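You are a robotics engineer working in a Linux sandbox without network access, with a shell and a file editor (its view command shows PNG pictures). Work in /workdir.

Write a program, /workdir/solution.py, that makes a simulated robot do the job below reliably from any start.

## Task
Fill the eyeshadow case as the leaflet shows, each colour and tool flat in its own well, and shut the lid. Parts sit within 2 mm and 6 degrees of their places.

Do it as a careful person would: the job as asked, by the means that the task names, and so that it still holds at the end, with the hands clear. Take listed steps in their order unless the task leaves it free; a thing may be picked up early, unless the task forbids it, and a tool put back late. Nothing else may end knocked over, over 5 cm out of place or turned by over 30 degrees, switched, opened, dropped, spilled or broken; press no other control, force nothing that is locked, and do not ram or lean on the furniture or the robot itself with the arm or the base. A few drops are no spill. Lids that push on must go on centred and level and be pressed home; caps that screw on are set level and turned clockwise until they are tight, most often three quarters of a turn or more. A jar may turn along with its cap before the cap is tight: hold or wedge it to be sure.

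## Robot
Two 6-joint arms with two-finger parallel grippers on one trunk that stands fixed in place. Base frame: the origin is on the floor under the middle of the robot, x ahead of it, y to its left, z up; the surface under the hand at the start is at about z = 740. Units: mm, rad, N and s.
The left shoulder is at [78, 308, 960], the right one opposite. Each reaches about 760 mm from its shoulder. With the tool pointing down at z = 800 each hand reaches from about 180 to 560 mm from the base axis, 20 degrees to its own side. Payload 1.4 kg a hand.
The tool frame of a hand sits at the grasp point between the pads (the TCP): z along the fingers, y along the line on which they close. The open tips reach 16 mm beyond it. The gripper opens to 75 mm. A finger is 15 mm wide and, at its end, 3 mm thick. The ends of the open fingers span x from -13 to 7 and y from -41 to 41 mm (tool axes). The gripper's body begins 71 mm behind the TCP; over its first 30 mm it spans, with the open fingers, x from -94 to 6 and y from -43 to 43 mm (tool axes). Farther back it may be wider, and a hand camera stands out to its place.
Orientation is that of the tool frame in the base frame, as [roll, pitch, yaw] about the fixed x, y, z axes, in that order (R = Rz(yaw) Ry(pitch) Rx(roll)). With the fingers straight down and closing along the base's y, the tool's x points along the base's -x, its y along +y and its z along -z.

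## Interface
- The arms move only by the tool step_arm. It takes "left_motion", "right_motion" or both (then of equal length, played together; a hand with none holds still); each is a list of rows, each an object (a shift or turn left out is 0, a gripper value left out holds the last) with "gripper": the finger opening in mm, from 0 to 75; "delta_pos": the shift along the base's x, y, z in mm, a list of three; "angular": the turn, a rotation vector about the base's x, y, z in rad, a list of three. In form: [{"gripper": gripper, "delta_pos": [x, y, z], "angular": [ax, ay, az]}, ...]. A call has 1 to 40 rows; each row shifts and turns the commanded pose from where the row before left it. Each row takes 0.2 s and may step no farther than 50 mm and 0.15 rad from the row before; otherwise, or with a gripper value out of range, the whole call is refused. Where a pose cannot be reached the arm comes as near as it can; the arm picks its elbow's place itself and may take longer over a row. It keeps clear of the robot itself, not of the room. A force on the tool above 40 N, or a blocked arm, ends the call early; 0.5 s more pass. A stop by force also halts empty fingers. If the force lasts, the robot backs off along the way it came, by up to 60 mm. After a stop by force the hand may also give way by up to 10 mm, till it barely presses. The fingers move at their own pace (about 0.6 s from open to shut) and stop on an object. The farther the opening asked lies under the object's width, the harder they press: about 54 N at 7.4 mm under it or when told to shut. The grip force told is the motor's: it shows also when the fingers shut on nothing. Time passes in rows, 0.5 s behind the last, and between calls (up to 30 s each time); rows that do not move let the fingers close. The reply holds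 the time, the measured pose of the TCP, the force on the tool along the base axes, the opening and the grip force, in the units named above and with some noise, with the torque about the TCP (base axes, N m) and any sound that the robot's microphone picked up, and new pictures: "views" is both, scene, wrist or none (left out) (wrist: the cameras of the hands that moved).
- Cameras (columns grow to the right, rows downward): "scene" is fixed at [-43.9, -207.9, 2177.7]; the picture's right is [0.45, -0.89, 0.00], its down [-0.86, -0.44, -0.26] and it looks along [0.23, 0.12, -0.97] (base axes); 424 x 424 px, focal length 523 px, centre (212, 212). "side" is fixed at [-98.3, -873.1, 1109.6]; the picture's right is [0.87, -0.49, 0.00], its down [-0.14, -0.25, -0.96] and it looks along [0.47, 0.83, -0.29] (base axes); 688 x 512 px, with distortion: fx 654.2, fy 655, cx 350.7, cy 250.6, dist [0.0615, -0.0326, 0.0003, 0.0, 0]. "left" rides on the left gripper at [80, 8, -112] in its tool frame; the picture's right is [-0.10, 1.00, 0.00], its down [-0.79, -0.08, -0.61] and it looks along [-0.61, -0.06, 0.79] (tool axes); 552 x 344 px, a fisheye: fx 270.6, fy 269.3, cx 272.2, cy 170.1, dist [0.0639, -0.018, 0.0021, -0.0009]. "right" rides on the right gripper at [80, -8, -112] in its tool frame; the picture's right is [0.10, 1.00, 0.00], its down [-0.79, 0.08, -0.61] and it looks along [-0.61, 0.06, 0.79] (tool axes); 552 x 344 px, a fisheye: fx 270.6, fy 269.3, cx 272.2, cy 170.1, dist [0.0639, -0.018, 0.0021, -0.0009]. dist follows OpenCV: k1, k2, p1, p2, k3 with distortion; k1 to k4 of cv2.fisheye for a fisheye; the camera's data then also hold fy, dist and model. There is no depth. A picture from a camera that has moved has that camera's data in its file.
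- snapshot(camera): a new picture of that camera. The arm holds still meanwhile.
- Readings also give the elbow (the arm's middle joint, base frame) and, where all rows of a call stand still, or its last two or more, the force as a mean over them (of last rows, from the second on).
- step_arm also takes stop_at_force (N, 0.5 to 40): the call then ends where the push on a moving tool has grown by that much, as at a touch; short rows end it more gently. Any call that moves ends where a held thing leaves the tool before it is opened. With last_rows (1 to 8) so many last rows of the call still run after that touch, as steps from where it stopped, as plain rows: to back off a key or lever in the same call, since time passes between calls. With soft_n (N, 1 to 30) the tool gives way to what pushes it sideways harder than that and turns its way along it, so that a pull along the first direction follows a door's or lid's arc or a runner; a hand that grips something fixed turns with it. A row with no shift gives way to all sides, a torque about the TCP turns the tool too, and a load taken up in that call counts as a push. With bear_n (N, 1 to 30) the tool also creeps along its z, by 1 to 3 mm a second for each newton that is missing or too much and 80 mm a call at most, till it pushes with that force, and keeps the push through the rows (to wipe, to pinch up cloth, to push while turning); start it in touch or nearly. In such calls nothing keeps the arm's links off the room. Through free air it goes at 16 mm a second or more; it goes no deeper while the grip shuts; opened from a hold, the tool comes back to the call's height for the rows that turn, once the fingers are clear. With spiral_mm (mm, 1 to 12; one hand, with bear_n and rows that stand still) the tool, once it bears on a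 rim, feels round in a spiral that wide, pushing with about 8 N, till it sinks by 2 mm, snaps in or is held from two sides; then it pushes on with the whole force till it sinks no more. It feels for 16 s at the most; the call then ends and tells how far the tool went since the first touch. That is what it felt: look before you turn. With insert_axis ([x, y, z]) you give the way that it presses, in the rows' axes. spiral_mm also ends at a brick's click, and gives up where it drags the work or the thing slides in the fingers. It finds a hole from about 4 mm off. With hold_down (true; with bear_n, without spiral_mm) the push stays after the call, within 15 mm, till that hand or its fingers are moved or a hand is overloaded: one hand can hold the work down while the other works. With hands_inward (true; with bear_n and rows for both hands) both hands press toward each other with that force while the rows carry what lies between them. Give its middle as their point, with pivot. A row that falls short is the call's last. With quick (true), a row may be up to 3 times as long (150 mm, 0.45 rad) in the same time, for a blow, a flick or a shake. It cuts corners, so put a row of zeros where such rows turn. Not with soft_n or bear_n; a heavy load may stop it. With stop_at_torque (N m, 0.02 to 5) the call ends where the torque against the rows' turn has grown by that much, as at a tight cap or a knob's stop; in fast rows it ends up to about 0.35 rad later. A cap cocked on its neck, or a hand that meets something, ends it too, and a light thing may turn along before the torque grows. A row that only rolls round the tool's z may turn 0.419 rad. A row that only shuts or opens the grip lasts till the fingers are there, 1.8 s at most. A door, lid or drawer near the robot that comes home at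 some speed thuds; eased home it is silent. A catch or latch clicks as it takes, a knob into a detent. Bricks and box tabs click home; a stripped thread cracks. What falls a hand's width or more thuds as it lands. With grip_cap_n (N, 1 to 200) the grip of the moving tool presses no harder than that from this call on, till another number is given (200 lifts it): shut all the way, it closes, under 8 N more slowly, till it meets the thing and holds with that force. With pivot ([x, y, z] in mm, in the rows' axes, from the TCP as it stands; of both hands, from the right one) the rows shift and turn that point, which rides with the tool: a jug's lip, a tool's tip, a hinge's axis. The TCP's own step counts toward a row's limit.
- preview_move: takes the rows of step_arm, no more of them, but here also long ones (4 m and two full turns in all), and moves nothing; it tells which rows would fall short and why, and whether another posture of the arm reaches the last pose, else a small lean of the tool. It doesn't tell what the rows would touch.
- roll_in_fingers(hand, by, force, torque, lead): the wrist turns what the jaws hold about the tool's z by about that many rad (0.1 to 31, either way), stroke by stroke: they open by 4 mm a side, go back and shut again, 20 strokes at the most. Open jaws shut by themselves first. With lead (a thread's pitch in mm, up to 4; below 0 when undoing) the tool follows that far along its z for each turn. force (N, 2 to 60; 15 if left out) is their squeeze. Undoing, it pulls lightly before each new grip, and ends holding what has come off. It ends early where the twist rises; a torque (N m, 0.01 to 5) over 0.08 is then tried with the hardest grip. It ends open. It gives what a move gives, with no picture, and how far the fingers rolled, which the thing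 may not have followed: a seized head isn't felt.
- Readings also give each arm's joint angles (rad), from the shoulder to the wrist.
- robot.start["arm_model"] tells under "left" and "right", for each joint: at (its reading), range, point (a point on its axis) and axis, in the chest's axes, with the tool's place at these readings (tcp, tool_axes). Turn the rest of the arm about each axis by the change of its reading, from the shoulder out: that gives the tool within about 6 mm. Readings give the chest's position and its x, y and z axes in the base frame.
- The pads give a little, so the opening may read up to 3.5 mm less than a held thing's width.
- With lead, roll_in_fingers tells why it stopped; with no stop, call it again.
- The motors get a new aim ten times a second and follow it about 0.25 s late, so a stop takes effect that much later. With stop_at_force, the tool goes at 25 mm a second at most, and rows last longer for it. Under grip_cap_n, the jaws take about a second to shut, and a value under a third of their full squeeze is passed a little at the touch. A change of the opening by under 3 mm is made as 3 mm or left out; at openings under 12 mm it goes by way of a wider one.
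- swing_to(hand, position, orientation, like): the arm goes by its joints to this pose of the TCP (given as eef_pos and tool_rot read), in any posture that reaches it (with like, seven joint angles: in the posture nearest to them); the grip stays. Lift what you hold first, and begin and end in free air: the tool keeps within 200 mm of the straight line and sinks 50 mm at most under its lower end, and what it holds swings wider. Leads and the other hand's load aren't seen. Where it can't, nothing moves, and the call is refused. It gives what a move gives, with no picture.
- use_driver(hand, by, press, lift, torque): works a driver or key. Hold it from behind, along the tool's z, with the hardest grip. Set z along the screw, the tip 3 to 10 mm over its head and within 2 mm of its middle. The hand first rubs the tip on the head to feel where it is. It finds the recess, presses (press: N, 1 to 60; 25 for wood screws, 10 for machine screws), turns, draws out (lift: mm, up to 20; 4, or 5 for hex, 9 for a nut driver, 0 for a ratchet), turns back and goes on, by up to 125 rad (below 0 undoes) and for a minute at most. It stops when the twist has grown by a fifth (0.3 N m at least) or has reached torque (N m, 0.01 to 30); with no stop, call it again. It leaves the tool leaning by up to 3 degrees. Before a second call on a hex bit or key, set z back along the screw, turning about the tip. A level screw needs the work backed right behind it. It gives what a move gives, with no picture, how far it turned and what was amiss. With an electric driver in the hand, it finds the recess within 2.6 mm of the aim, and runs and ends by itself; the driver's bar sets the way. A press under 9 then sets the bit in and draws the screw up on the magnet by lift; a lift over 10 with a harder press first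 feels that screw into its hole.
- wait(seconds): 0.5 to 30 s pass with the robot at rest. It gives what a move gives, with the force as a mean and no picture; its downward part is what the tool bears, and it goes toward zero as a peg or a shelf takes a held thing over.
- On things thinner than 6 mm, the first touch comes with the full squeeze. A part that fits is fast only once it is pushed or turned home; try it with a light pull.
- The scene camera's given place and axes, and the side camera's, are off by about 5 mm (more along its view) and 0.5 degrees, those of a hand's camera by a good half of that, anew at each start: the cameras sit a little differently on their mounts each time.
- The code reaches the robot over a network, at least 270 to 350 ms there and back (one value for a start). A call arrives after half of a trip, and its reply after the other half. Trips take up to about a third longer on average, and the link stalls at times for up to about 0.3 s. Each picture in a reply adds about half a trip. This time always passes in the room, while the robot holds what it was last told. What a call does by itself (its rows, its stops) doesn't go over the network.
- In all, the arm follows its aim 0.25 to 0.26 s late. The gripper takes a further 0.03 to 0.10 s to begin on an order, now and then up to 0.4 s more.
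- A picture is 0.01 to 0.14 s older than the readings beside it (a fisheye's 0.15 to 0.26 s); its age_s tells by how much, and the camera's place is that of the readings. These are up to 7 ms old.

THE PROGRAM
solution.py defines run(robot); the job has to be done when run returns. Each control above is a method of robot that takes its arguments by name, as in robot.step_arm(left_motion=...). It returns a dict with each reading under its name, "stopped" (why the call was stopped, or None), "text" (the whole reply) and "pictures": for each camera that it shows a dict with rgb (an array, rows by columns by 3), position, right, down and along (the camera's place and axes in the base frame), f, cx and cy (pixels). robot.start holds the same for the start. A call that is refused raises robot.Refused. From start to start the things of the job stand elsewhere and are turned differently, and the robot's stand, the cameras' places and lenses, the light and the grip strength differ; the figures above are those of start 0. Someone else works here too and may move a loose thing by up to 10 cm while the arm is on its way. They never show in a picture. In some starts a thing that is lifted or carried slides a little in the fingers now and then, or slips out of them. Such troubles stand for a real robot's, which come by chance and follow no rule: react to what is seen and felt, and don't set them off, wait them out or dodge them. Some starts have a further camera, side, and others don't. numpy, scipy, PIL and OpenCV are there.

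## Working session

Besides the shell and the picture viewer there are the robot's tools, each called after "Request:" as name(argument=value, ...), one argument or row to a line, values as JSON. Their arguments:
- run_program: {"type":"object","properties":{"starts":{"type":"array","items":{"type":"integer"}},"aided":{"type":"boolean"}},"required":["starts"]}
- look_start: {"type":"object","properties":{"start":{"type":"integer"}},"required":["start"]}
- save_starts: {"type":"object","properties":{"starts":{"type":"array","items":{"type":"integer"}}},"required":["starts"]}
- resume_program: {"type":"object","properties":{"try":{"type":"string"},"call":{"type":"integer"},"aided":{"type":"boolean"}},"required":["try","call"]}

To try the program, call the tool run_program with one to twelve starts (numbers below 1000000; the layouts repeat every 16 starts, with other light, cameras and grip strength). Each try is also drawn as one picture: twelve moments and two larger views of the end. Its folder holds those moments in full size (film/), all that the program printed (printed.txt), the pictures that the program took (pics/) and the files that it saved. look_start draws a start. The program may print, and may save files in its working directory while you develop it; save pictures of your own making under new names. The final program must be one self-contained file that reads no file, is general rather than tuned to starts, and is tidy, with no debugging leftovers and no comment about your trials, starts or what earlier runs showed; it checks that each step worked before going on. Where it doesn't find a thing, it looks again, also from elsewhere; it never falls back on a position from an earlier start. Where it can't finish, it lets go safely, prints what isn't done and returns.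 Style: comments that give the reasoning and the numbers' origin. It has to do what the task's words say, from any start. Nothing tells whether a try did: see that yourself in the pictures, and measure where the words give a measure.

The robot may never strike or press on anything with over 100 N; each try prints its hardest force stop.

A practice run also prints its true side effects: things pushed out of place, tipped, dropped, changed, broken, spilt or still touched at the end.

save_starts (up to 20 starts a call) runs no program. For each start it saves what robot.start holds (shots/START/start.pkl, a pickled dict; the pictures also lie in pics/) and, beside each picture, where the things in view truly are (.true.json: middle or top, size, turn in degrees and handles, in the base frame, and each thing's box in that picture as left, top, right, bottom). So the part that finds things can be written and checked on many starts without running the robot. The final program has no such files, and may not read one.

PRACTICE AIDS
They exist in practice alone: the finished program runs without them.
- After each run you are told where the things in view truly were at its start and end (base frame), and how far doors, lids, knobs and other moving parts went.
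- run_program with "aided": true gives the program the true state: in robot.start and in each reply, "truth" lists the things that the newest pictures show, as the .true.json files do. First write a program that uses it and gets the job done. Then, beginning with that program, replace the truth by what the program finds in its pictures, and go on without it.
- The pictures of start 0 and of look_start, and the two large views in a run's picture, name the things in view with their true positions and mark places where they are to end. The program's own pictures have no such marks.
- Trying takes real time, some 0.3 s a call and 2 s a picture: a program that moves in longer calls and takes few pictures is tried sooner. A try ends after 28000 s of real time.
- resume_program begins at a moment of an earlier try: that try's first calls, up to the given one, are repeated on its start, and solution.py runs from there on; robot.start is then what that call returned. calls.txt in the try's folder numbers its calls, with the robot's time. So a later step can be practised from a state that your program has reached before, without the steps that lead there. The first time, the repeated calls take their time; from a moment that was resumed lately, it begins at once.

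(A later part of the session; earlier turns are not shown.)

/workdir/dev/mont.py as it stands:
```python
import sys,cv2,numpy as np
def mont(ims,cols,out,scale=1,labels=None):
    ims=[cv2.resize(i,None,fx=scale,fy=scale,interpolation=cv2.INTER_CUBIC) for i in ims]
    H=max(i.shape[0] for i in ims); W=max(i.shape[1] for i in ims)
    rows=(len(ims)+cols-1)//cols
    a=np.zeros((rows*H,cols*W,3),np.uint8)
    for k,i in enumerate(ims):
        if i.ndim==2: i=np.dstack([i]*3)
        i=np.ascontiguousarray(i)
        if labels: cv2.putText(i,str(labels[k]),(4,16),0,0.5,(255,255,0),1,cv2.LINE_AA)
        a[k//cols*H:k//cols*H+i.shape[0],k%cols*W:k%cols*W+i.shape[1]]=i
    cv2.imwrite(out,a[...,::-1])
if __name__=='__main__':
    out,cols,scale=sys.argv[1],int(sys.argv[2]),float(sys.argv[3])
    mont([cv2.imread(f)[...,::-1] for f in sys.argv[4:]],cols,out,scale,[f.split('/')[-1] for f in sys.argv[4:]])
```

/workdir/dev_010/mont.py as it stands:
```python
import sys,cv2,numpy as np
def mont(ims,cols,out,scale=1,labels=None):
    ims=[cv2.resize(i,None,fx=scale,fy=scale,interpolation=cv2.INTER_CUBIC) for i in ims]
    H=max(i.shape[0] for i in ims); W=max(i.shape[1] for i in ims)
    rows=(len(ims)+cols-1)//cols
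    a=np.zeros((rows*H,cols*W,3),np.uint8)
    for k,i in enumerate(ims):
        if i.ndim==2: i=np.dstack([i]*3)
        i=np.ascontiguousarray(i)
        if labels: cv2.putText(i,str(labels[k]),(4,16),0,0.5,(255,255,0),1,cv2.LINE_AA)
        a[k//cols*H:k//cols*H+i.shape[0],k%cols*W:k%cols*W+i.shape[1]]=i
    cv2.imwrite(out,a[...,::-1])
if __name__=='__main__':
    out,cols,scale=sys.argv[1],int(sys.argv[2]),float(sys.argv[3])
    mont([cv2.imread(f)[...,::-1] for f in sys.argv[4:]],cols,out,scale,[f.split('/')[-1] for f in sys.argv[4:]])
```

```bash
cd /workdir/runs; tail -15 012_start0/log.txt | cut -c1-250; ls 012_start0/pics | tail -20; grep -v "note\|  settle" 012_start12/log.txt | cut -c1-210 | head -130
```

```text
0 0 layout 0
22 51 calibrated left 0.40 [10.76  2.38  1.15  1.06  0.09  0.56 -1.79  3.34  3.69 -0.41 -0.58 -0.49  0.04 -0.49  0.84  0.09  0.32 -0.09]
22 51 note ((orange -84 248 1 0 2.1) (white 17 187 1 0 1.6) (teal -30 205 1 0 1.9) (green 81 186 1 0 2.0) (red 80 243 1 0 2.5) (black 18 281 1 0 1.5) (brown -121 141 -4 68 2.4) (champagne -169 30 8 79 4.3) (grey 153 265 1 0 3.5))
22 51 note ((purple 191 310 1 0 2.3) (green 83 185 1 0 1.7) (rose -39 -238 2 0 2.7) (pearl 255 -132 1 97 4.7) (grey 150 261 6 96 3.5) (champagne 295 293 -2 71 4.7) (black -67 -57 23 72 3.8) (black -67 24 26 72 3.1))
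22 51 note ()
22 51 note ((white 244 125 -5 30 3.9) (metal -52 107 26 100 4.4))
22 51 note ((pink 68 320 1 0 1.3) (red 82 243 1 0 1.9) (black 19 281 1 0 2.3) (green 82 185 1 0 1.9) (grey 154 263 1 0 1.8) (white 18 185 1 0 1.7))
24 62 note ((green 83 186 1 0 1.7) (purple 191 310 1 0 1.5) (pearl 257 257 9 84 3.7) (grey 157 266 1 0 3.2))
26 68 note ((white 15 188 1 0 1.8) (pink 64 322 1 0 2.0) (blue -104 324 1 0 1.8) (orange -86 249 1 0 2.9) (brown -123 142 -4 71 2.5))
28 72 note ((red 78 243 1 0 2.9) (pink 64 319 1 0 1.9) (white 15 186 1 0 1.6) (black 11 279 6 87 2.0) (brown -123 140 -4 36 1.5) (teal -36 205 8 70 2.4) (champagne -168 117 -2 57 4.7))
35 89 swept 110 True [  0.49   9.4  -10.02] [ 3. -0. -2.]
38 94 swept 75 True [ 8.75 12.08 -3.94] [3. 2. 0.]
41 98 swept 50 True [12.16 13.08  2.99] [2. 3. 1.]
49 113 END cpu 13.24
047_side.json
047_side.png
049_left.json
049_left.png
051_side.json
051_side.png
053_left.json
053_left.png
054_side.json
054_side.png
057_left.json
057_left.png
058_side.json
058_side.png
062_left.json
062_left.png
063_side.json
063_side.png
066_side.json
066_side.png
0 0 layout 12
3 6 station [408.  -62.  759.6] 0.01 ([268.   2.   0.] -0.13) 0.94
22 51 calibrated left 0.42 [-35.56   2.26   1.    -0.72   0.99   0.29   6.81   1.96   2.73   0.16  -0.55  -0.61  -0.71   0.12  -4.28  -0.52  -0.09  -0.17]
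48 125 calibrated right 0.33 [-7.24 -1.89  0.81 -1.34 -0.31  0.44 -4.41  2.02 -2.68 -0.58 -0.35 -0.16 -1.55 -0.2   3.02  0.01 -0.15  0.45]
56 158 found applicator [ 132.5  -237.02    6.65] [ 0. -0.  1.] -2.30 True 1.01
56 158 plan applicator 0.76 (right (-1 12) 0.58) True
58 166 sight [ 132.5  -237.02    6.65] [-1.52  2.17  0.01] [ 0.61  0.   -0.02] 1.00 -0.03
59 170 touch 0.51 [ 0.49  0.38 -6.73]
59 170 sight [ 132.5  -237.02    6.65] [-1.48  1.78  0.01] [ 0.53  0.   -0.02] 1.00 -0.05
61 175 closed 7.70 43.10 [-1.31  1.24  0.06]
62 176 held [1.01 0.12 9.98] [-0.18  0.   -0.98] moved [-0.12  2.97  0.02] [ 1.51  0.   -0.03] grow -0.04 1.00
66 186 trim [ 0.13 -1.61  0.06 -0.42  0.02  0.04  0.14  0.04  0.01] 0.89
66 186 held [0.97 0.14 9.74] [-0.19 -0.   -0.98] moved [-0.14 -0.01  0.25] [-0.49  0.   -0.1 ] grow 0.25 1.00
67 190   peck rt [-2.32  0.38 -1.52] xy [-1.8  -1.51] tilt [0.1 0.5] yaw -0.02 tips 0.37
70 195 trim [-1.11  1.15  0.19 -0.21  0.06  0.07  0.15  0.08  0.01] 0.92
70 195 sits? applicator 1 rise 0.41 off 3.09 [-0.28 -3.08  0.11] [0.   0.32] 0.55 0.95
72 200 trim [ 2.   -0.04 -0.16  0.04  0.06  0.06  0.1  -0.01  0.01] 0.96
72 200 sits? applicator 2 rise 1.84 off 4.51 [ 0.05 -4.68  0.53] [ 0.   -0.73] 0.55 1.00
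78 216 found applicator [-66.36  78.72   8.  ] [0.   0.01 1.  ] 0.00 True 0.90
78 216 plan applicator 1.92 (right (-1 0) 1.86) True
80 221 trim [-0.93 -1.05 -0.19  0.09  0.04  0.02  0.03  0.03 -0.01] 0.88
80 221 sight [-66.36  78.72   8.  ] [ 0.33 -0.54 -0.  ] [-0.28  0.    0.01] 0.95 0.45
83 229 closed 7.90 40.10 [-0.5  -0.24  0.26]
84 230 held [-4.32  0.08 10.24] [ 0.01 -0.   -1.  ] moved [-0.07  1.06  0.01] [0.17 0.   0.21] grow 0.19 1.00
87 236 trim [-0.06 -0.36  0.75  0.13  0.1   0.08  0.13 -0.02  0.01] 0.89
87 236 held [-4.29 -0.02 10.24] [ 0.01 -0.   -1.  ] moved [ 0.02 -0.03 -0.01] [-0.01  0.   -0.03] grow 0.16 1.00
88 240   peck rt [-0.29 -0.45 -2.84] xy [ 0.15 -0.51] tilt [-0.   0.1] yaw 0.12 tips 0.40
91 245 trim [-0.16  0.31 -0.21  0.39  0.1   0.08  0.08 -0.01 -0.  ] 0.91
91 245 sits? applicator 1 rise 0.48 off 0.08 [-0.06 -0.05  0.29] [-0.    0.38] 0.50 1.00
93 250 trim [ 0.67  0.73 -0.19  0.    0.04  0.04  0.07  0.03 -0.  ] 0.97
93 250 sits? applicator 2 rise 0.01 off 0.61 [ 0.04 -0.84  0.97] [ 0.01 -1.45] 0.51 1.00
93 250 DONE applicator
95 255 found brush [ 179.07 -235.07    7.34] [ 0. -0.  1.] -2.30 True 2.16
95 255 plan brush 1.54 (right (-1 12) 1.32) True
97 260 sight [ 178.36 -235.07    7.28] [-1.5   0.92  0.01] [ 0.53  0.01 -0.39] 0.95 0.12
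98 264 touch 0.58 [-0.56 -0.18 -5.37]
98 264 sight [ 178.36 -235.07    7.28] [-1.53  0.45  0.01] [ 0.39  0.   -0.36] 0.95 0.09
103 277 closed 7.70 41.50 [ 0.18 -0.21  1.05]
104 278 held [ 0.87  0.08 10.99] [-0.21  0.   -0.98] moved [-0.09  1.85  0.01] [0.08 0.   0.  ] grow 0.05 0.83
108 288 trim [-1.25 -0.42  0.32 -0.77 -0.04 -0.01  0.08 -0.    0.02] 0.91
108 288 held [ 0.86  0.03 10.9 ] [-0.21 -0.   -0.98] moved [-0.03 -0.01  0.09] [-0.41  0.   -0.36] grow 0.16 1.00
109 292   peck rt [-0.39 -0.44 -2.61] xy [-0.01 -0.58] tilt [0.  0.3] yaw 0.13 tips 0.29
112 297 trim [-0.11  0.39 -0.21 -0.56 -0.01  0.02  0.11  0.07  0.01] 0.91
112 297 sits? brush 1 rise 1.19 off 1.22 [ 0.11 -1.22  0.52] [-0.    0.94] 0.27 1.00
114 301 trim [ 0.41  0.2  -0.11 -0.49 -0.02  0.01  0.08 -0.05  0.  ] 0.93
114 301 sits? brush 2 rise 1.71 off 1.75 [ 0.51 -1.85  0.85] [ 0.02 -1.32] 0.29 0.88
114 301 DONE brush
116 306 found pencil [  86.08 -236.07    7.38] [ 0. -0.  1.] -2.30 True 0.93
116 306 plan pencil 0.84 (right (-1 0) 0.50) True
118 311 sight [  86.08 -236.07    7.38] [-0.45  0.85 -0.  ] [-0.07 -0.    0.01] 1.00 0.07
119 315 touch -0.19 [ 3.43  0.02 -8.06]
119 315 sight [  86.08 -236.07    7.38] [-0.46  0.95  0.  ] [-0.03 -0.    0.01] 1.00 0.08
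122 322 closed 7.90 41.20 [0.15 0.14 0.16]
123 323 held [1.34 0.17 9.17] [ 0.01 -0.   -1.  ] moved [-0.17 -0.24  0.  ] [0.21 0.   0.01] grow 0.12 0.93
127 332 trim [-0.19  0.61  0.05 -0.99 -0.09 -0.04  0.05 -0.05  0.  ] 0.93
127 332 held [1.36 0.28 8.84] [ 0.02 -0.   -1.  ] moved [-0.28 -0.03  0.32] [0.69 0.   0.16] grow 0.13 0.93
128 336   peck rt [-0.9   0.28 -1.05] xy [-0.92 -0.19] tilt [0.3 0.1] yaw 0.17 tips 0.64
131 341 trim [-0.07 -0.52 -0.14 -0.83 -0.1  -0.07 -0.01 -0.03 -0.  ] 0.87
131 341 sits? pencil 1 rise 0.67 off 0.71 [-0.56 -0.43  0.35] [ 0.   -0.53] 0.28 1.00
133 346 trim [ 1.39 -0.13  0.38 -1.8  -0.21 -0.18 -0.12 -0.04  0.02] 0.95
133 346 sits? pencil 2 rise 0.77 off 0.74 [-0.4  -0.48  0.71] [ 0.01 -1.09] 0.07 1.00
133 346 DONE pencil
137 355 found pearl [  91.32 -333.89    1.14] [-0.01  0.    1.  ] -7.60 True 3.06
137 355 plan pearl 1.08 (right (0 14) 0.82) True
139 362 sight [  91.32 -333.89    1.14] [0.39 0.75 0.  ] [-0.09  0.19  0.55] 1.00 0.01
140 366 touch 0.13 [-1.89  1.91 -2.71]
140 366 sight [  91.32 -333.89    1.14] [0.37 0.86 0.  ] [-0.11  0.2   0.55] 1.00 -0.01
143 373 closed 47.90 42.90 [ 1.32  0.66 -0.92]
144 374 held [ 1.95 -0.01 10.41] [-0.24  0.01 -0.97] moved [ 0.09 -1.19  0.01] [-0.59  0.68  0.22] grow -0.16 0.89
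148 385 trim [-1.48  2.34  0.18  0.23  0.08  0.06  0.07 -0.05 -0.01] 0.85
148 385 held [ 1.94 -0.   10.53] [-0.27  0.02 -0.96] moved [ 0.04  0.   -0.12] [-1.34  1.79  0.09] grow 0.47 0.86
149 389   peck rt [-2.93 -4.48 -0.69] xy [ 0.67 -5.32] tilt [0.2 0.8] yaw -0.31 tips 1.64
150 391   slide rt [ 0.94 -0.56 -1.21] xy [1.08 0.18] tilt [-0.1  0.6] yaw -0.36 tips 1.02
153 396 trim [ 0.68 -1.1  -0.39  0.42  0.15  0.11  0.13 -0.03 -0.02] 0.86
153 396 sits? pearl no outline
155 401 trim [-0.67 -2.21 -0.18  0.52  0.14  0.1   0.11  0.06 -0.  ] 0.78
155 401 sits? pearl no outline
166 432 found pearl [54.19 94.61  7.06] [-0.08  0.02  1.  ] -3.80 False 2.15
166 432 trim [ 3.84  2.3  -2.06 -0.67 -0.1  -0.04  0.03 -0.14  0.03] 0.54
166 432 sits? pearl 1 rise 2.85 off 5.08 [-5.08 -0.04  1.28] [2.99 1.66] 0.63 0.89
166 432 plan pearl 5.53 (left (0 0) 0.07) False
168 436 trim [-2.37 -0.9   2.17 -0.   -0.   -0.01 -0.    0.12 -0.04] 0.87
168 436 sight [54.19 94.61  7.06] [0.95 0.65 0.03] [ 0.19  2.79 -0.42] 0.86 0.11
173 449 closed 47.90 42.60 [-1.59 -1.31  0.87]
174 450 held [ 4.61 -0.09 11.05] [ 0.01 -0.02 -1.  ] moved [-2.24 -0.07 -0.02] [ 1.2  -0.47  0.06] grow -0.45 0.88
176 454 put down [ 86.   294.     2.11] [-0.02 -0.02  1.  ] 1.97
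183 470 found pearl [ 87.14 293.16   1.2 ] [-0.  0.  1.] -7.60 True 1.59
183 470 plan pearl 0.59 (left (0 7) 0.50) True
185 475 sight [ 87.14 293.16   1.2 ] [-1.14  0.35 -0.  ] [ 0.16 -0.    0.45] 0.98 -0.45
186 479 touch -3.72 [-0.15  0.26 -6.98]
186 479 sight [ 87.14 293.16   1.2 ] [-1.14  0.35 -0.  ] [ 0.16 -0.    0.45] 0.98 -0.45
188 484 closed 47.90 38.00 [ 1.15 -0.61  0.23]
189 485 held [ 4.93 -0.04 10.84] [-0.13 -0.02 -0.99] moved [-0.25 -0.   -0.02] [ 0.86 -0.05  0.12] grow -0.54 0.90
193 494 trim [-0.87 -0.1  -0.04 -0.89 -0.14 -0.08 -0.    0.02  0.  ] 0.90
193 494 held [ 4.85 -0.06 11.13] [-0.13  0.   -0.99] moved [ 0.12 -0.07 -0.28] [-0.   -0.09 -0.13] grow -0.42 0.88
194 498   peck rt [-0.49 -0.67 -1.84] xy [-0.79 -0.25] tilt [0.1 0. ] yaw -0.20 tips 2.17
195 500   slide rt [-0.63  0.48 -1.22] xy [-0.23  0.76] tilt [ 0.7 -0.4] yaw 0.12 tips 2.60
196 503   peck rt [-0.82 -0.35 -1.63] xy [-0.87  0.2 ] tilt [ 0.2 -0. ] yaw -0.22 tips 2.37
197 505   slide rt [-0.5   0.26 -1.2 ] xy [-0.25  0.5 ] tilt [ 1.  -0.5] yaw -0.13 tips 2.56
198 508   peck rt [-0.38 -0.29 -1.73] xy [-0.48 -0.01] tilt [0.3 0.1] yaw -0.32 tips 2.24
199 511   slide rt [-0.26  0.62 -1.17] xy [0.16 0.65] tilt [ 0.9 -0.3] yaw -0.16 tips 2.69
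201 514 trim [ 0.09 -0.05 -0.05 -0.72 -0.12 -0.07 -0.01 -0.    0.  ] 0.91
201 514 held [ 4.7  -0.05 11.26] [-0.12 -0.   -0.99] moved [ 0.16 -0.04 -0.11] [ 0.07 -0.58 -0.08] grow -0.42 0.80
202 518   peck rt [-0.4   0.33  2.15] xy [-0.13  0.51] tilt [-0.1 -0.2] yaw -0.23 tips 6.23
203 520   slide rt [ 7.8  -1.47  2.37] xy [ 5.45 -5.77] tilt [-0.7  0.5] yaw -0.19 tips 6.22
204 523   peck rt [-0.86 -2.22 -2.  ] xy [-1.99 -1.29] tilt [0.2 0.1] yaw -0.02 tips 2.06
205 525   slide rt [-0.47  0.49 -1.71] xy [-0.09  0.68] tilt [ 0.6 -0.2] yaw 0.02 tips 2.34
206 528   peck rt [-0.3  -0.25 -2.04] xy [-0.39 -0.02] tilt [0.5 0.1] yaw -0.02 tips 2.01
207 531   slide rt [-0.13  1.01 -1.84] xy [0.48 0.9 ] tilt [ 1.  -0.2] yaw -0.18 tips 2.22
209 534 trim [ 0.1   0.12 -0.04 -0.62 -0.1  -0.05  0.   -0.    0.  ] 0.92
209 534 held [ 4.59 -0.11 11.34] [-0.11 -0.   -0.99] moved [ 0.12 -0.11 -0.07] [ 0.08 -0.21 -0.11] grow -0.38 0.75
210 538   peck rt [-0.22 -0.54 -2.2 ] xy [-0.5  -0.31] tilt [-0.  -0.1] yaw -0.04 tips 1.98
211 540   slide rt [-0.27  0.51 -1.84] xy [0.09 0.57] tilt [0.6 0.1] yaw 0.36 tips 2.27
212 543   peck rt [-0.47 -1.04 -2.12] xy [-1.   -0.57] tilt [0.3 0.2] yaw -0.12 tips 1.94
213 545   slide rt [-0.4   0.44 -1.78] xy [-0.07  0.58] tilt [ 0.6 -0.1] yaw -0.05 tips 2.41
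214 548   peck rt [-0.34 -0.51 -2.07] xy [-0.57 -0.21] tilt [0.4 0.4] yaw -0.08 tips 1.90
215 550   slide rt [-0.3   0.67 -2.  ] xy [0.15 0.72] tilt [0.9 0.1] yaw -0.11 tips 2.14
216 553 put down [ -61.   -210.      7.53] [-0.22  0.49  0.85] 7.93
225 578 found pearl [ -55.49 -221.27    1.7 ] [0. 0. 1.] -7.60 True 2.36
225 578 plan pearl 1.05 (right (0 14) 0.79) True
227 583 sight [ -55.49 -221.27    1.7 ] [-0.17  1.05 -0.01] [-0.36  0.07 -0.18] 1.00 -0.34
228 588 touch -1.92 [-1.42  0.29 -5.42]
228 588 sight [ -55.49 -221.27    1.7 ] [ 0.61 -0.4   0.  ] [-0.21  0.11 -0.2 ] 1.00 -0.07
231 595 closed 47.90 38.10 [-0.89  0.46 -0.75]
232 596 held [ 3.1  -0.25 10.32] [-0.25 -0.01 -0.97] moved [-0.3   0.07  0.01] [ 0.29 -0.31 -0.14] grow -0.01 0.92
236 606 trim [-0.23  1.1   0.36  0.44  0.11  0.08  0.07 -0.08  0.01] 0.81
236 606 held [ 2.81 -0.46  9.91] [-0.22  0.   -0.98] moved [ 0.19 -0.45  0.48] [-0.07 -1.41  0.08] grow 0.48 0.87
237 610   peck rt [-0.11  1.56  0.03] xy [-1.09  1.12] tilt [-0.2  0.1] yaw -0.34 tips 2.30
238 612   slide rt [ 1.16 -2.14 -1.79] xy [ 2.27 -0.88] tilt [ 0.1 -0.2] yaw -0.42 tips 0.37
241 617 trim [ 1.12 -0.64 -0.28  0.58  0.17  0.12  0.12 -0.06 -0.  ] 0.88
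```

```bash
cd /workdir/dev; python3 - <<'EOF'
from lib import *
import glob
fs=sorted(glob.glob('../runs/012_start0/pics/*side.png'))[-7:]
print(fs)
ims=[cv2.imread(f) for f in fs]
ims=[cv2.resize(i[130:400,250:620],None,fx=1.3,fy=1.3) for i in ims]
ims+= [ims[0]*0]*(9-len(ims))
cv2.imwrite('../v/lid.png',np.vstack([np.hstack(ims[k:k+3]) for k in (0,3,6)]))
EOF
```

```text
['../runs/012_start0/pics/043_side.png', '../runs/012_start0/pics/047_side.png', '../runs/012_start0/pics/051_side.png', '../runs/012_start0/pics/054_side.png', '../runs/012_start0/pics/058_side.png', '../runs/012_start0/pics/063_side.png', '../runs/012_start0/pics/066_side.png']
```

View /workdir/v/lid.png

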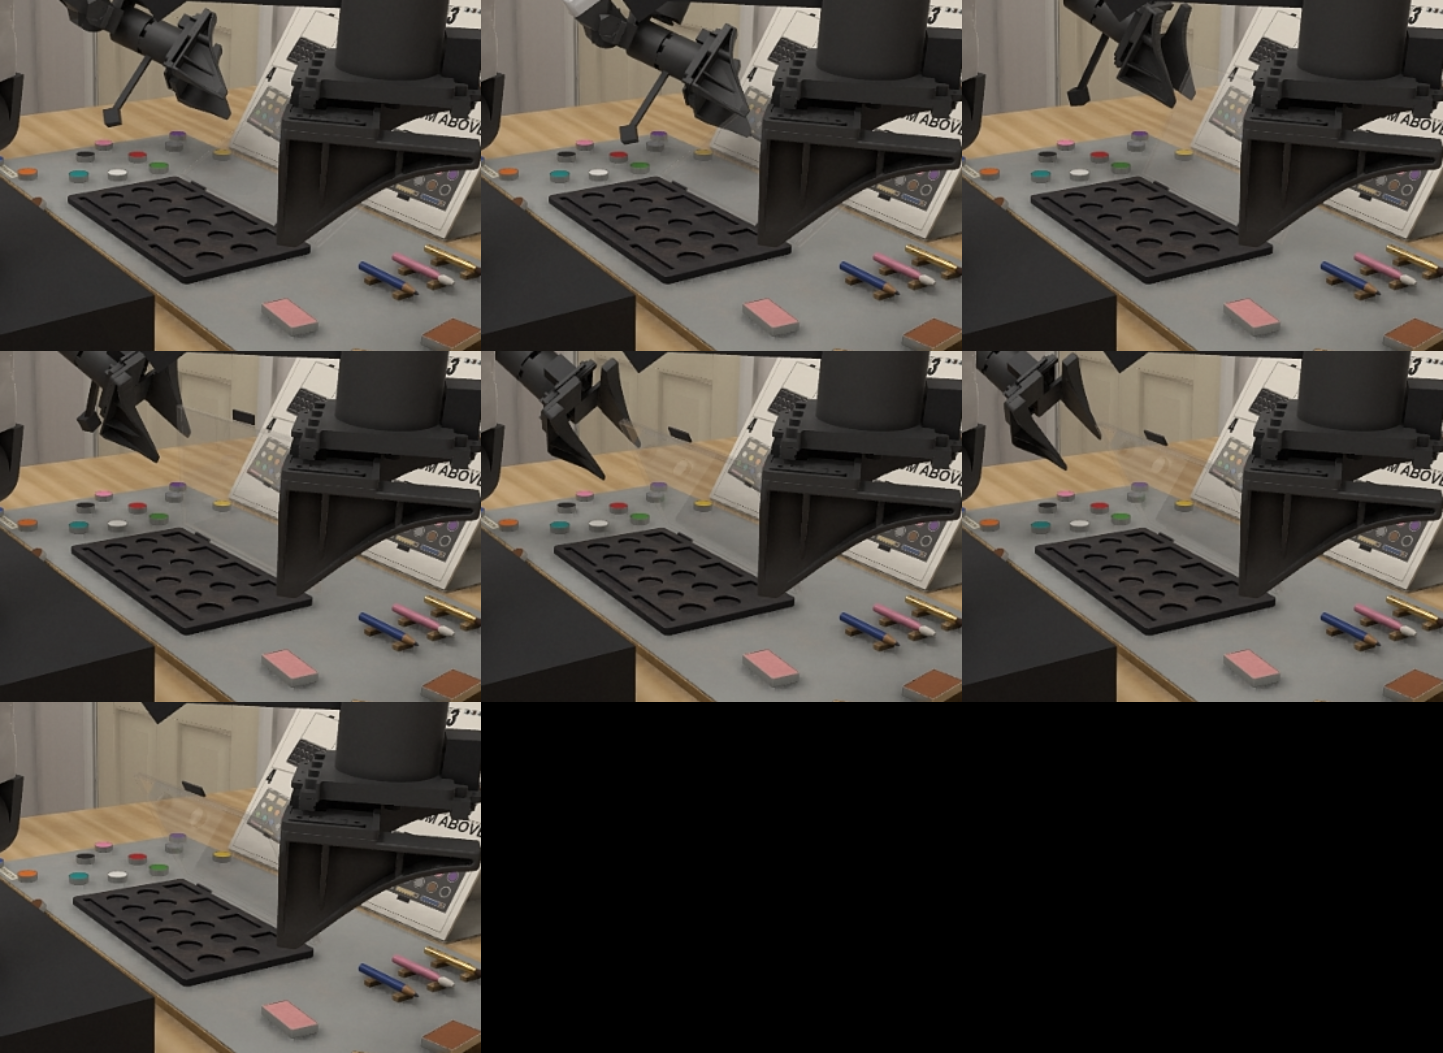

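```bash
cd /workdir/runs; grep -v "note\|  settle\| trim \| sight " 012_start12/log.txt | cut -c1-170 | awk '$1>238' | head -190
```

```text
241 617 sits? pearl no outline
243 622 sits? pearl no outline
248 637 found pearl [55.15 96.13  5.31] [0. 0. 1.] -3.80 True 2.56
248 637 sits? pearl 1 rise 0.69 off 0.63 [0.25 0.58 0.33] [0.88 0.3 ] 0.63 0.89
248 637 DONE pearl
251 646 found champagne [  45.5  -194.39    0.95] [-0.01  0.    1.  ] -7.60 True 2.94
251 646 plan champagne 0.53 (right (2 7) 0.35) True
254 654 touch -1.00 [ 1.31  1.6  -3.86]
256 659 closed 47.90 43.50 [-0.41  0.97  0.48]
257 660 held [ 2.68  0.15 11.36] [-0.13  0.01 -0.99] moved [0.18 0.11 0.01] [-0.22  0.31  0.19] grow 0.05 0.89
261 670 held [ 2.39  0.15 10.96] [-0.09  0.   -1.  ] moved [0.24 0.15 0.44] [-0.17 -2.12 -0.04] grow 0.45 0.84
262 673   peck rt [ 1.02  2.12 -1.44] xy [-0.35  2.33] tilt [-0.2 -0.1] yaw 0.15 tips 2.07
263 675   slide rt [ 1.72 -1.64 -2.3 ] xy [ 2.34 -0.39] tilt [-0.5 -0.4] yaw 0.64 tips 1.02
266 680 sits? champagne 1 rise 1.92 off 0.07 [0.06 0.02 0.76] [-2.21  0.98] 0.34 0.84
268 685 sits? champagne 2 rise 1.16 off 0.27 [-0.01  0.53  0.25] [-0.42 -0.17] 0.81 0.98
268 685 DONE champagne
274 704 found rose [ -72.48 -346.93   -0.13] [-0.01 -0.41  0.91] -19.60 False 1.90
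274 704 plan rose 4.28 (right (3 15) 0.38) False
278 715 closed 27.00 43.30 [-0.54  0.4   0.35]
279 716 held [ 0.04 -0.18  8.54] [-0.27 -0.02 -0.96] moved [-0.54 -0.89  0.01] [ 0.01 -1.07 -0.72] grow -0.05 0.85
281 721 put down [ -61.   -273.     12.88] [ 0.5  -0.09  0.86] 0.40
288 738 found rose [ -68.16 -270.75    1.03] [0. 0. 1.] -7.60 True 1.07
288 738 plan rose 0.43 (right (1 0) 0.07) True
291 747 touch -1.13 [ 0.65 -0.38 -4.12]
293 752 closed 27.00 43.40 [ 1.12 -0.62 -0.39]
294 753 held [ 1.31 -0.23 10.09] [ 0.    0.01 -1.  ] moved [ 0.83 -0.35  0.01] [-0.34  0.05 -0.58] grow 0.11 0.87
298 764 held [1.38 0.   9.27] [ 0.01 -0.01 -1.  ] moved [ 0.   -0.06  0.82] [0.37 0.47 0.11] grow 0.93 0.97
299 767   peck rt [ 0.73  0.28 -1.08] xy [0.52 0.58] tilt [-0.4 -0.1] yaw 0.01 tips 0.90
300 769   slide rt [ 0.16 -0.16 -1.48] xy [ 0.22 -0.07] tilt [-1.  -0.4] yaw -0.29 tips 0.38
303 774 sits? rose 1 rise 1.65 off 1.16 [ 0.17 -1.15  0.78] [2.32 0.62] 0.70 0.86
303 774 DONE rose
307 785 found bronze [  -5.1  -349.79   -1.35] [ 0.01 -0.36  0.93] -19.60 False 3.18
307 785 plan bronze 4.15 (right (3 15) 0.30) False
312 800 closed 26.80 43.70 [0.54 1.05 0.11]
313 801 held [-0.75 -0.12 10.03] [-0.25  0.01 -0.97] moved [-0.04  0.42  0.01] [-0.1   0.56  0.41] grow 0.26 0.77
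315 806 put down [   2.   -294.     12.37] [ 0.49 -0.07  0.87] 0.34
322 824 found bronze [  -5.06 -293.33    1.67] [-0. -0.  1.] -7.60 True 1.61
322 824 plan bronze 0.47 (right (1 0) 0.07) True
325 832 touch -0.53 [ 1.86 -0.97 -4.14]
327 837 closed 27.00 42.80 [0.7  0.03 1.1 ]
328 838 held [ 1.18  0.04 11.59] [-0.01  0.   -1.  ] moved [ 0.45 -0.03  0.01] [-0.03  0.88 -0.08] grow 0.07 0.93
332 848 held [ 1.3  -0.   10.94] [ 0.01 -0.   -1.  ] moved [ 0.01 -0.12  0.66] [0.94 0.21 0.05] grow 0.94 1.00
333 852   peck rt [-0.34  0.28 -2.52] xy [-0.42  0.15] tilt [-0.   0.3] yaw -0.48 tips 1.29
336 857 sits? bronze 1 rise 4.44 off 1.78 [ 1.76 -0.31  2.13] [-8.6  -0.26] 0.97 0.96
344 880 found bronze [ 55.68 -96.97  11.94] [-0.16  0.04  0.99] 0.00 False 2.64
344 880 plan bronze 4.06 (right (0 0) 0.14) False
350 896 closed 47.90 42.90 [-1.26  0.13  0.92]
351 897 held [ 4.18 -0.05  8.52] [-0.   -0.01 -1.  ] moved [-0.88 -0.04 -0.03] [ 0.6   0.3  -0.14] grow -0.65 0.77
353 902 put down [   2.  -210.     1.7] [ 0.01 -0.01  1.  ] 0.42
361 920 found bronze [   1.83 -211.46    1.47] [-0.  0.  1.] -7.60 True 1.61
361 920 plan bronze 0.17 (right (2 0) 0.07) True
364 929 touch -0.72 [-1.97  0.17 -4.15]
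367 936 closed 48.10 43.40 [0.2  0.73 1.  ]
368 937 held [ 0.73  0.03 11.49] [-0.02  0.   -1.  ] moved [0.48 0.07 0.01] [-0.24  1.17 -0.28] grow 0.02 1.00
372 946 held [ 0.8  -0.08 11.03] [-0.02 -0.01 -1.  ] moved [-0.08 -0.08  0.46] [ 0.47  0.25 -0.05] grow -0.01 0.84
373 949   peck rt [ 0.8   0.07 -3.25] xy [0.73 0.34] tilt [-0.  -0.1] yaw 0.33 tips 0.46
376 954 sits? bronze 1 rise 0.31 off 0.12 [-0.1   0.06  0.32] [-0.16 -0.28] 0.91 0.98
376 954 DONE bronze
379 963 found white [  9.04 248.98   1.35] [ 0. -0.  1.] -7.60 True 2.25
379 963 plan white 0.08 (left (0 0) 0.07) True
382 972 touch -2.58 [-0.09 -1.61 -5.85]
384 977 closed 25.60 32.80 [-0.89 -1.67  0.18]
385 978 held [-0.03 -0.09 10.68] [ 0.01  0.01 -1.  ] moved [ 0.62 -0.31  0.  ] [-0.51 -0.01  0.  ] grow -0.18 1.00
389 986 held [ 0.07 -0.13 10.74] [ 0.03  0.   -1.  ] moved [-0.15 -0.04 -0.05] [-0.78 -0.7  -0.01] grow -0.05 0.96
390 990   peck rt [ 0.7  -1.5  -2.88] xy [-0.38 -1.61] tilt [-0.   0.1] yaw 6.06 tips 0.72
393 996 sits? white 1 rise 1.66 off 0.56 [-0.55 -0.11  0.75] [-3.53 -0.26] -0.24 0.85
393 996 DONE white
395 1000 found yellow [135.77 280.1    1.37] [ 0.01 -0.    1.  ] -7.60 True 1.31
395 1000 plan yellow 0.09 (left (0 0) 0.07) True
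398 1008 touch -3.67 [-0.38 -1.4  -7.02]
403 1021 closed 25.60 32.80 [-1.16 -1.16  0.42]
404 1022 held [-0.4   0.04 10.91] [-0.02 -0.02 -1.  ] moved [ 0.49 -0.05 -0.  ] [ 1.33  0.65 -0.01] grow -0.37 1.00
408 1032 held [-0.41  0.03 11.05] [ 0.01 -0.02 -1.  ] moved [ 0.03  0.01 -0.14] [ 0.1  -1.78  0.02] grow -0.28 1.00
409 1036   peck rt [ 0.22 -0.12  2.38] xy [ 0.08 -0.24] tilt [-0.2 -0.2] yaw 30.07 tips 6.12
410 1038   slide rt [-0.31  2.65  3.51] xy [1.57 2.16] tilt [-0.8  0.6] yaw 29.93 tips 7.13
411 1041   peck rt [-2.03  1.25  2.11] xy [-0.65  2.3 ] tilt [-0.  -0.5] yaw 29.88 tips 5.86
412 1043   slide rt [-0.42 -1.15 -1.44] xy [-1.09 -0.56] tilt [ 0.4 -0.9] yaw 29.99 tips 2.26
413 1046   peck rt [-0.9  -2.31 -1.81] xy [-2.23 -1.1 ] tilt [ 0.4 -0.1] yaw 30.07 tips 1.77
414 1048   slide rt [-0.48  0.91 -1.63] xy [0.26 1.  ] tilt [ 0.6 -0.2] yaw 29.98 tips 1.93
416 1052 held [-0.46  0.09 11.17] [ 0.01 -0.01 -1.  ] moved [ 0.09  0.04 -0.12] [ 0.36 -0.44 -0.  ] grow -0.31 1.00
417 1056   peck rt [-0.67  0.01 -2.5 ] xy [-0.49  0.47] tilt [ 0.1 -0.1] yaw 30.17 tips 1.46
420 1061 sits? yellow 1 rise 0.46 off 0.70 [ 0.46 -0.52  0.27] [-0.09 -0.97] 0.73 1.00
420 1061 DONE yellow
422 1065 found orange [ 62.45 246.74   1.29] [ 0. -0.  1.] -7.60 True 1.18
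422 1065 plan orange 0.14 (left (0 0) 0.07) True
425 1072 touch -2.84 [ 3.02 -1.65 -6.07]
427 1077 closed 25.60 33.00 [-0.57 -1.35 -0.24]
428 1078 held [ 1.52 -0.09 10.26] [-0. -0. -1.] moved [-0.7   0.12  0.  ] [ 0.14  0.28 -0.  ] grow -0.11 1.00
432 1087 held [ 1.59 -0.11 10.19] [ 0.01  0.   -1.  ] moved [-0.08 -0.1   0.07] [-0.04 -0.68 -0.  ] grow -0.04 1.00
433 1091   peck rt [ 1.24 -1.65 -3.05] xy [-0.34 -2.04] tilt [-0.3  0.2] yaw -0.68 tips 0.08
436 1096 sits? orange 1 rise 0.23 off 0.56 [ 0.48 -0.29  0.18] [ 0.03 -0.49] 0.81 0.98
436 1096 DONE orange
438 1101 found red [-36.56 311.74   1.29] [0. 0. 1.] -7.60 True 1.19
438 1101 plan red 0.41 (left (0 0) 0.07) True
441 1111 touch -2.30 [-0.46  0.4  -5.61]
443 1115 closed 25.40 36.80 [-1.67 -0.13  0.21]
444 1116 held [-1.27 -0.17 10.69] [ 0.01  0.   -1.  ] moved [ 0.52 -0.27  0.  ] [-0.21 -0.29  0.  ] grow -0.16 1.00
448 1128 held [-1.29 -0.11 10.44] [-0.01  0.   -1.  ] moved [-0.08  0.07  0.25] [ 0.72 -0.79 -0.01] grow -0.17 1.00
450 1139   peck rt [ 1.16 -2.66 -1.98] xy [-1.28 -2.6 ] tilt [-0.4  0.1] yaw -56.73 tips 1.32
451 1141   slide rt [-0.09  2.79 -3.18] xy [2.07 1.88] tilt [-0.2  0.4] yaw -56.75 tips 0.12
452 1144   peck rt [ 0.83  1.02 -1.94] xy [1.31 0.02] tilt [-0.3  0.1] yaw -56.78 tips 1.37
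453 1146   slide rt [ 1.24 -0.45 -1.77] xy [ 0.46 -1.23] tilt [-0.8  0.6] yaw -56.81 tips 1.34
454 1149   peck rt [ 0.83 -0.46 -2.7 ] xy [ 0.18 -0.93] tilt [-0.4  0.3] yaw -56.77 tips 0.56
457 1154 sits? red 1 rise 3.40 off 0.79 [0.72 0.31 1.55] [2.84 6.68] -0.27 1.00
459 1160 sits? red 2 rise 3.50 off 0.73 [0.74 0.18 1.56] [3.06 6.6 ] -0.20 1.00
466 1180 found red [ 10.57 -22.39   6.16] [0.04 0.12 0.99] -3.80 False 2.46
466 1180 sits? red 1 rise 3.54 off 0.38 [0.35 0.15 1.59] [2.89 7.  ] -0.32 1.00
468 1187 sits? red 2 rise 3.52 off 0.13 [ 0.17 -0.37  1.19] [2.31 4.85] -0.12 1.00
468 1187 plan red 4.31 (right (0 0) 0.25) False
472 1200 closed 25.60 32.40 [-0.17  0.39  2.  ]
473 1201 held [-4.31  0.07 12.47] [ 0.01 -0.02 -1.  ] moved [0.07 0.29 0.  ] [ 0.85  1.02 -0.16] grow -0.13 1.00
475 1205 put down [   2.  -189.     1.9] [-0.03 -0.03  1.  ] 0.56
482 1220 found red [  -0.59 -190.05    1.38] [0. 0. 1.] -7.60 True 2.59
482 1220 plan red 0.16 (right (0 0) 0.07) True
485 1229 touch -0.89 [ 0.23  1.13 -4.34]
487 1234 closed 25.60 32.30 [1.45 1.69 1.63]
488 1236 held [ 1.45  0.07 12.13] [ 0.01  0.01 -1.  ] moved [1.13 0.23 0.01] [-0.67 -0.12  0.  ] grow -0.05 0.96
492 1245 held [ 1.43  0.07 11.75] [ 0.01 -0.   -1.  ] moved [-0.06  0.04  0.39] [ 0.15  0.01 -0.  ] grow -0.11 1.00
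493 1249   peck rt [ 1.06 -0.31 -2.06] xy [1.07 0.29] tilt [0.  0.1] yaw -51.41 tips 2.62
494 1251   slide rt [ 0.11  1.1  -4.64] xy [-0.48  1.  ] tilt [-0.6 -0.4] yaw -51.47 tips -0.04
497 1256 sits? red 1 rise 0.16 off 0.67 [ 0.05 -0.67  0.03] [0.35 0.05] -0.32 1.00
497 1256 DONE red
500 1266 found pink [-40.46 255.68   1.37] [-0.  0.  1.] -7.60 True 1.37
500 1266 plan pink 1.18 (left (0 21) 0.80) True
503 1274 touch -2.45 [ 0.05 -0.78 -5.8 ]
506 1282 closed 25.60 32.80 [ 0.95 -0.87  0.54]
507 1282 held [ 4.63 -0.07 11.28] [-0.38  0.02 -0.92] moved [ 0.12 -0.13  0.  ] [-0.78  1.57 -0.01] grow -0.09 0.97
511 1292 held [ 4.34 -0.05 10.54] [-0.36  0.02 -0.93] moved [-0.06 -0.03  0.79] [-1.43  0.14 -0.03] grow 0.84 0.89
512 1296   peck rt [-0.84 -1.05 -0.09] xy [-1.35  0.03] tilt [-0.1 -0.2] yaw 57.25 tips 2.83
513 1298   slide rt [ 1.98  1.78 -2.26] xy [ 2.62 -0.5 ] tilt [0.3 0.1] yaw 57.25 tips 0.79
514 1301   peck rt [ 1.31  0.74 -2.13] xy [ 1.39 -0.59] tilt [0.2 0. ] yaw 57.25 tips 0.89
517 1306 sits? pink 1 rise 0.18 off 0.84 [0.57 0.61 0.16] [ 0.38 -0.06] 0.85 1.00
517 1306 DONE pink
519 1312 found purple [144.41 185.19   1.37] [ 0. -0.  1.] -7.60 True 2.24
519 1312 plan purple 1.66 (left (0 27) 1.04) True
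522 1320 touch -3.90 [-0.88 -2.84 -7.31]
527 1333 closed 20.50 0.10 [ 1.12 -1.78  2.62]
533 1344 found purple [147.36 187.2    1.38] [ 0. -0.  1.] -7.60 True 2.62
533 1344 plan purple 1.66 (left (0 27) 1.05) True
536 1353 touch -3.25 [ 2.2  -1.59 -6.72]
538 1358 closed 25.70 32.40 [-0.58 -0.8   0.93]
539 1359 held [ 1.41 -0.12 13.26] [-0.46  0.04 -0.89] moved [ 1.9  -0.85  0.02] [-1.8   1.34  0.  ] grow -0.10 0.89
543 1369 held [ 1.47  0.31 13.44] [-0.47  0.   -0.88] moved [ 0.28  0.16 -0.18] [0.62 0.56 0.03] grow -0.29 0.85
544 1372   peck rt [ 0.55 -1.99 -4.18] xy [-1.32 -1.58] tilt [-0.2 -0. ] yaw 57.14 tips 0.23
547 1377 sits? purple 1 rise 0.77 off 0.65 [0.16 0.63 0.43] [-0.04  1.62] 0.84 1.00
547 1377 DONE purple
549 1382 found green [ 81.45 187.66   1.37] [0. 0. 1.] -7.60 True 2.13
549 1382 plan green 0.08 (left (0 0) 0.07) True
552 1391 touch -3.22 [-2.4   1.11 -6.48]
555 1398 closed 25.60 32.60 [ 0.7  -0.12  0.65]
556 1399 held [ 1.14 -0.12 11.14] [ 0.   -0.01 -1.  ] moved [ 0.49 -0.34  0.  ] [ 0.65 -0.51 -0.  ] grow -0.17 0.96
557 1402 CAP
557 1402 END cpu 81.91
```

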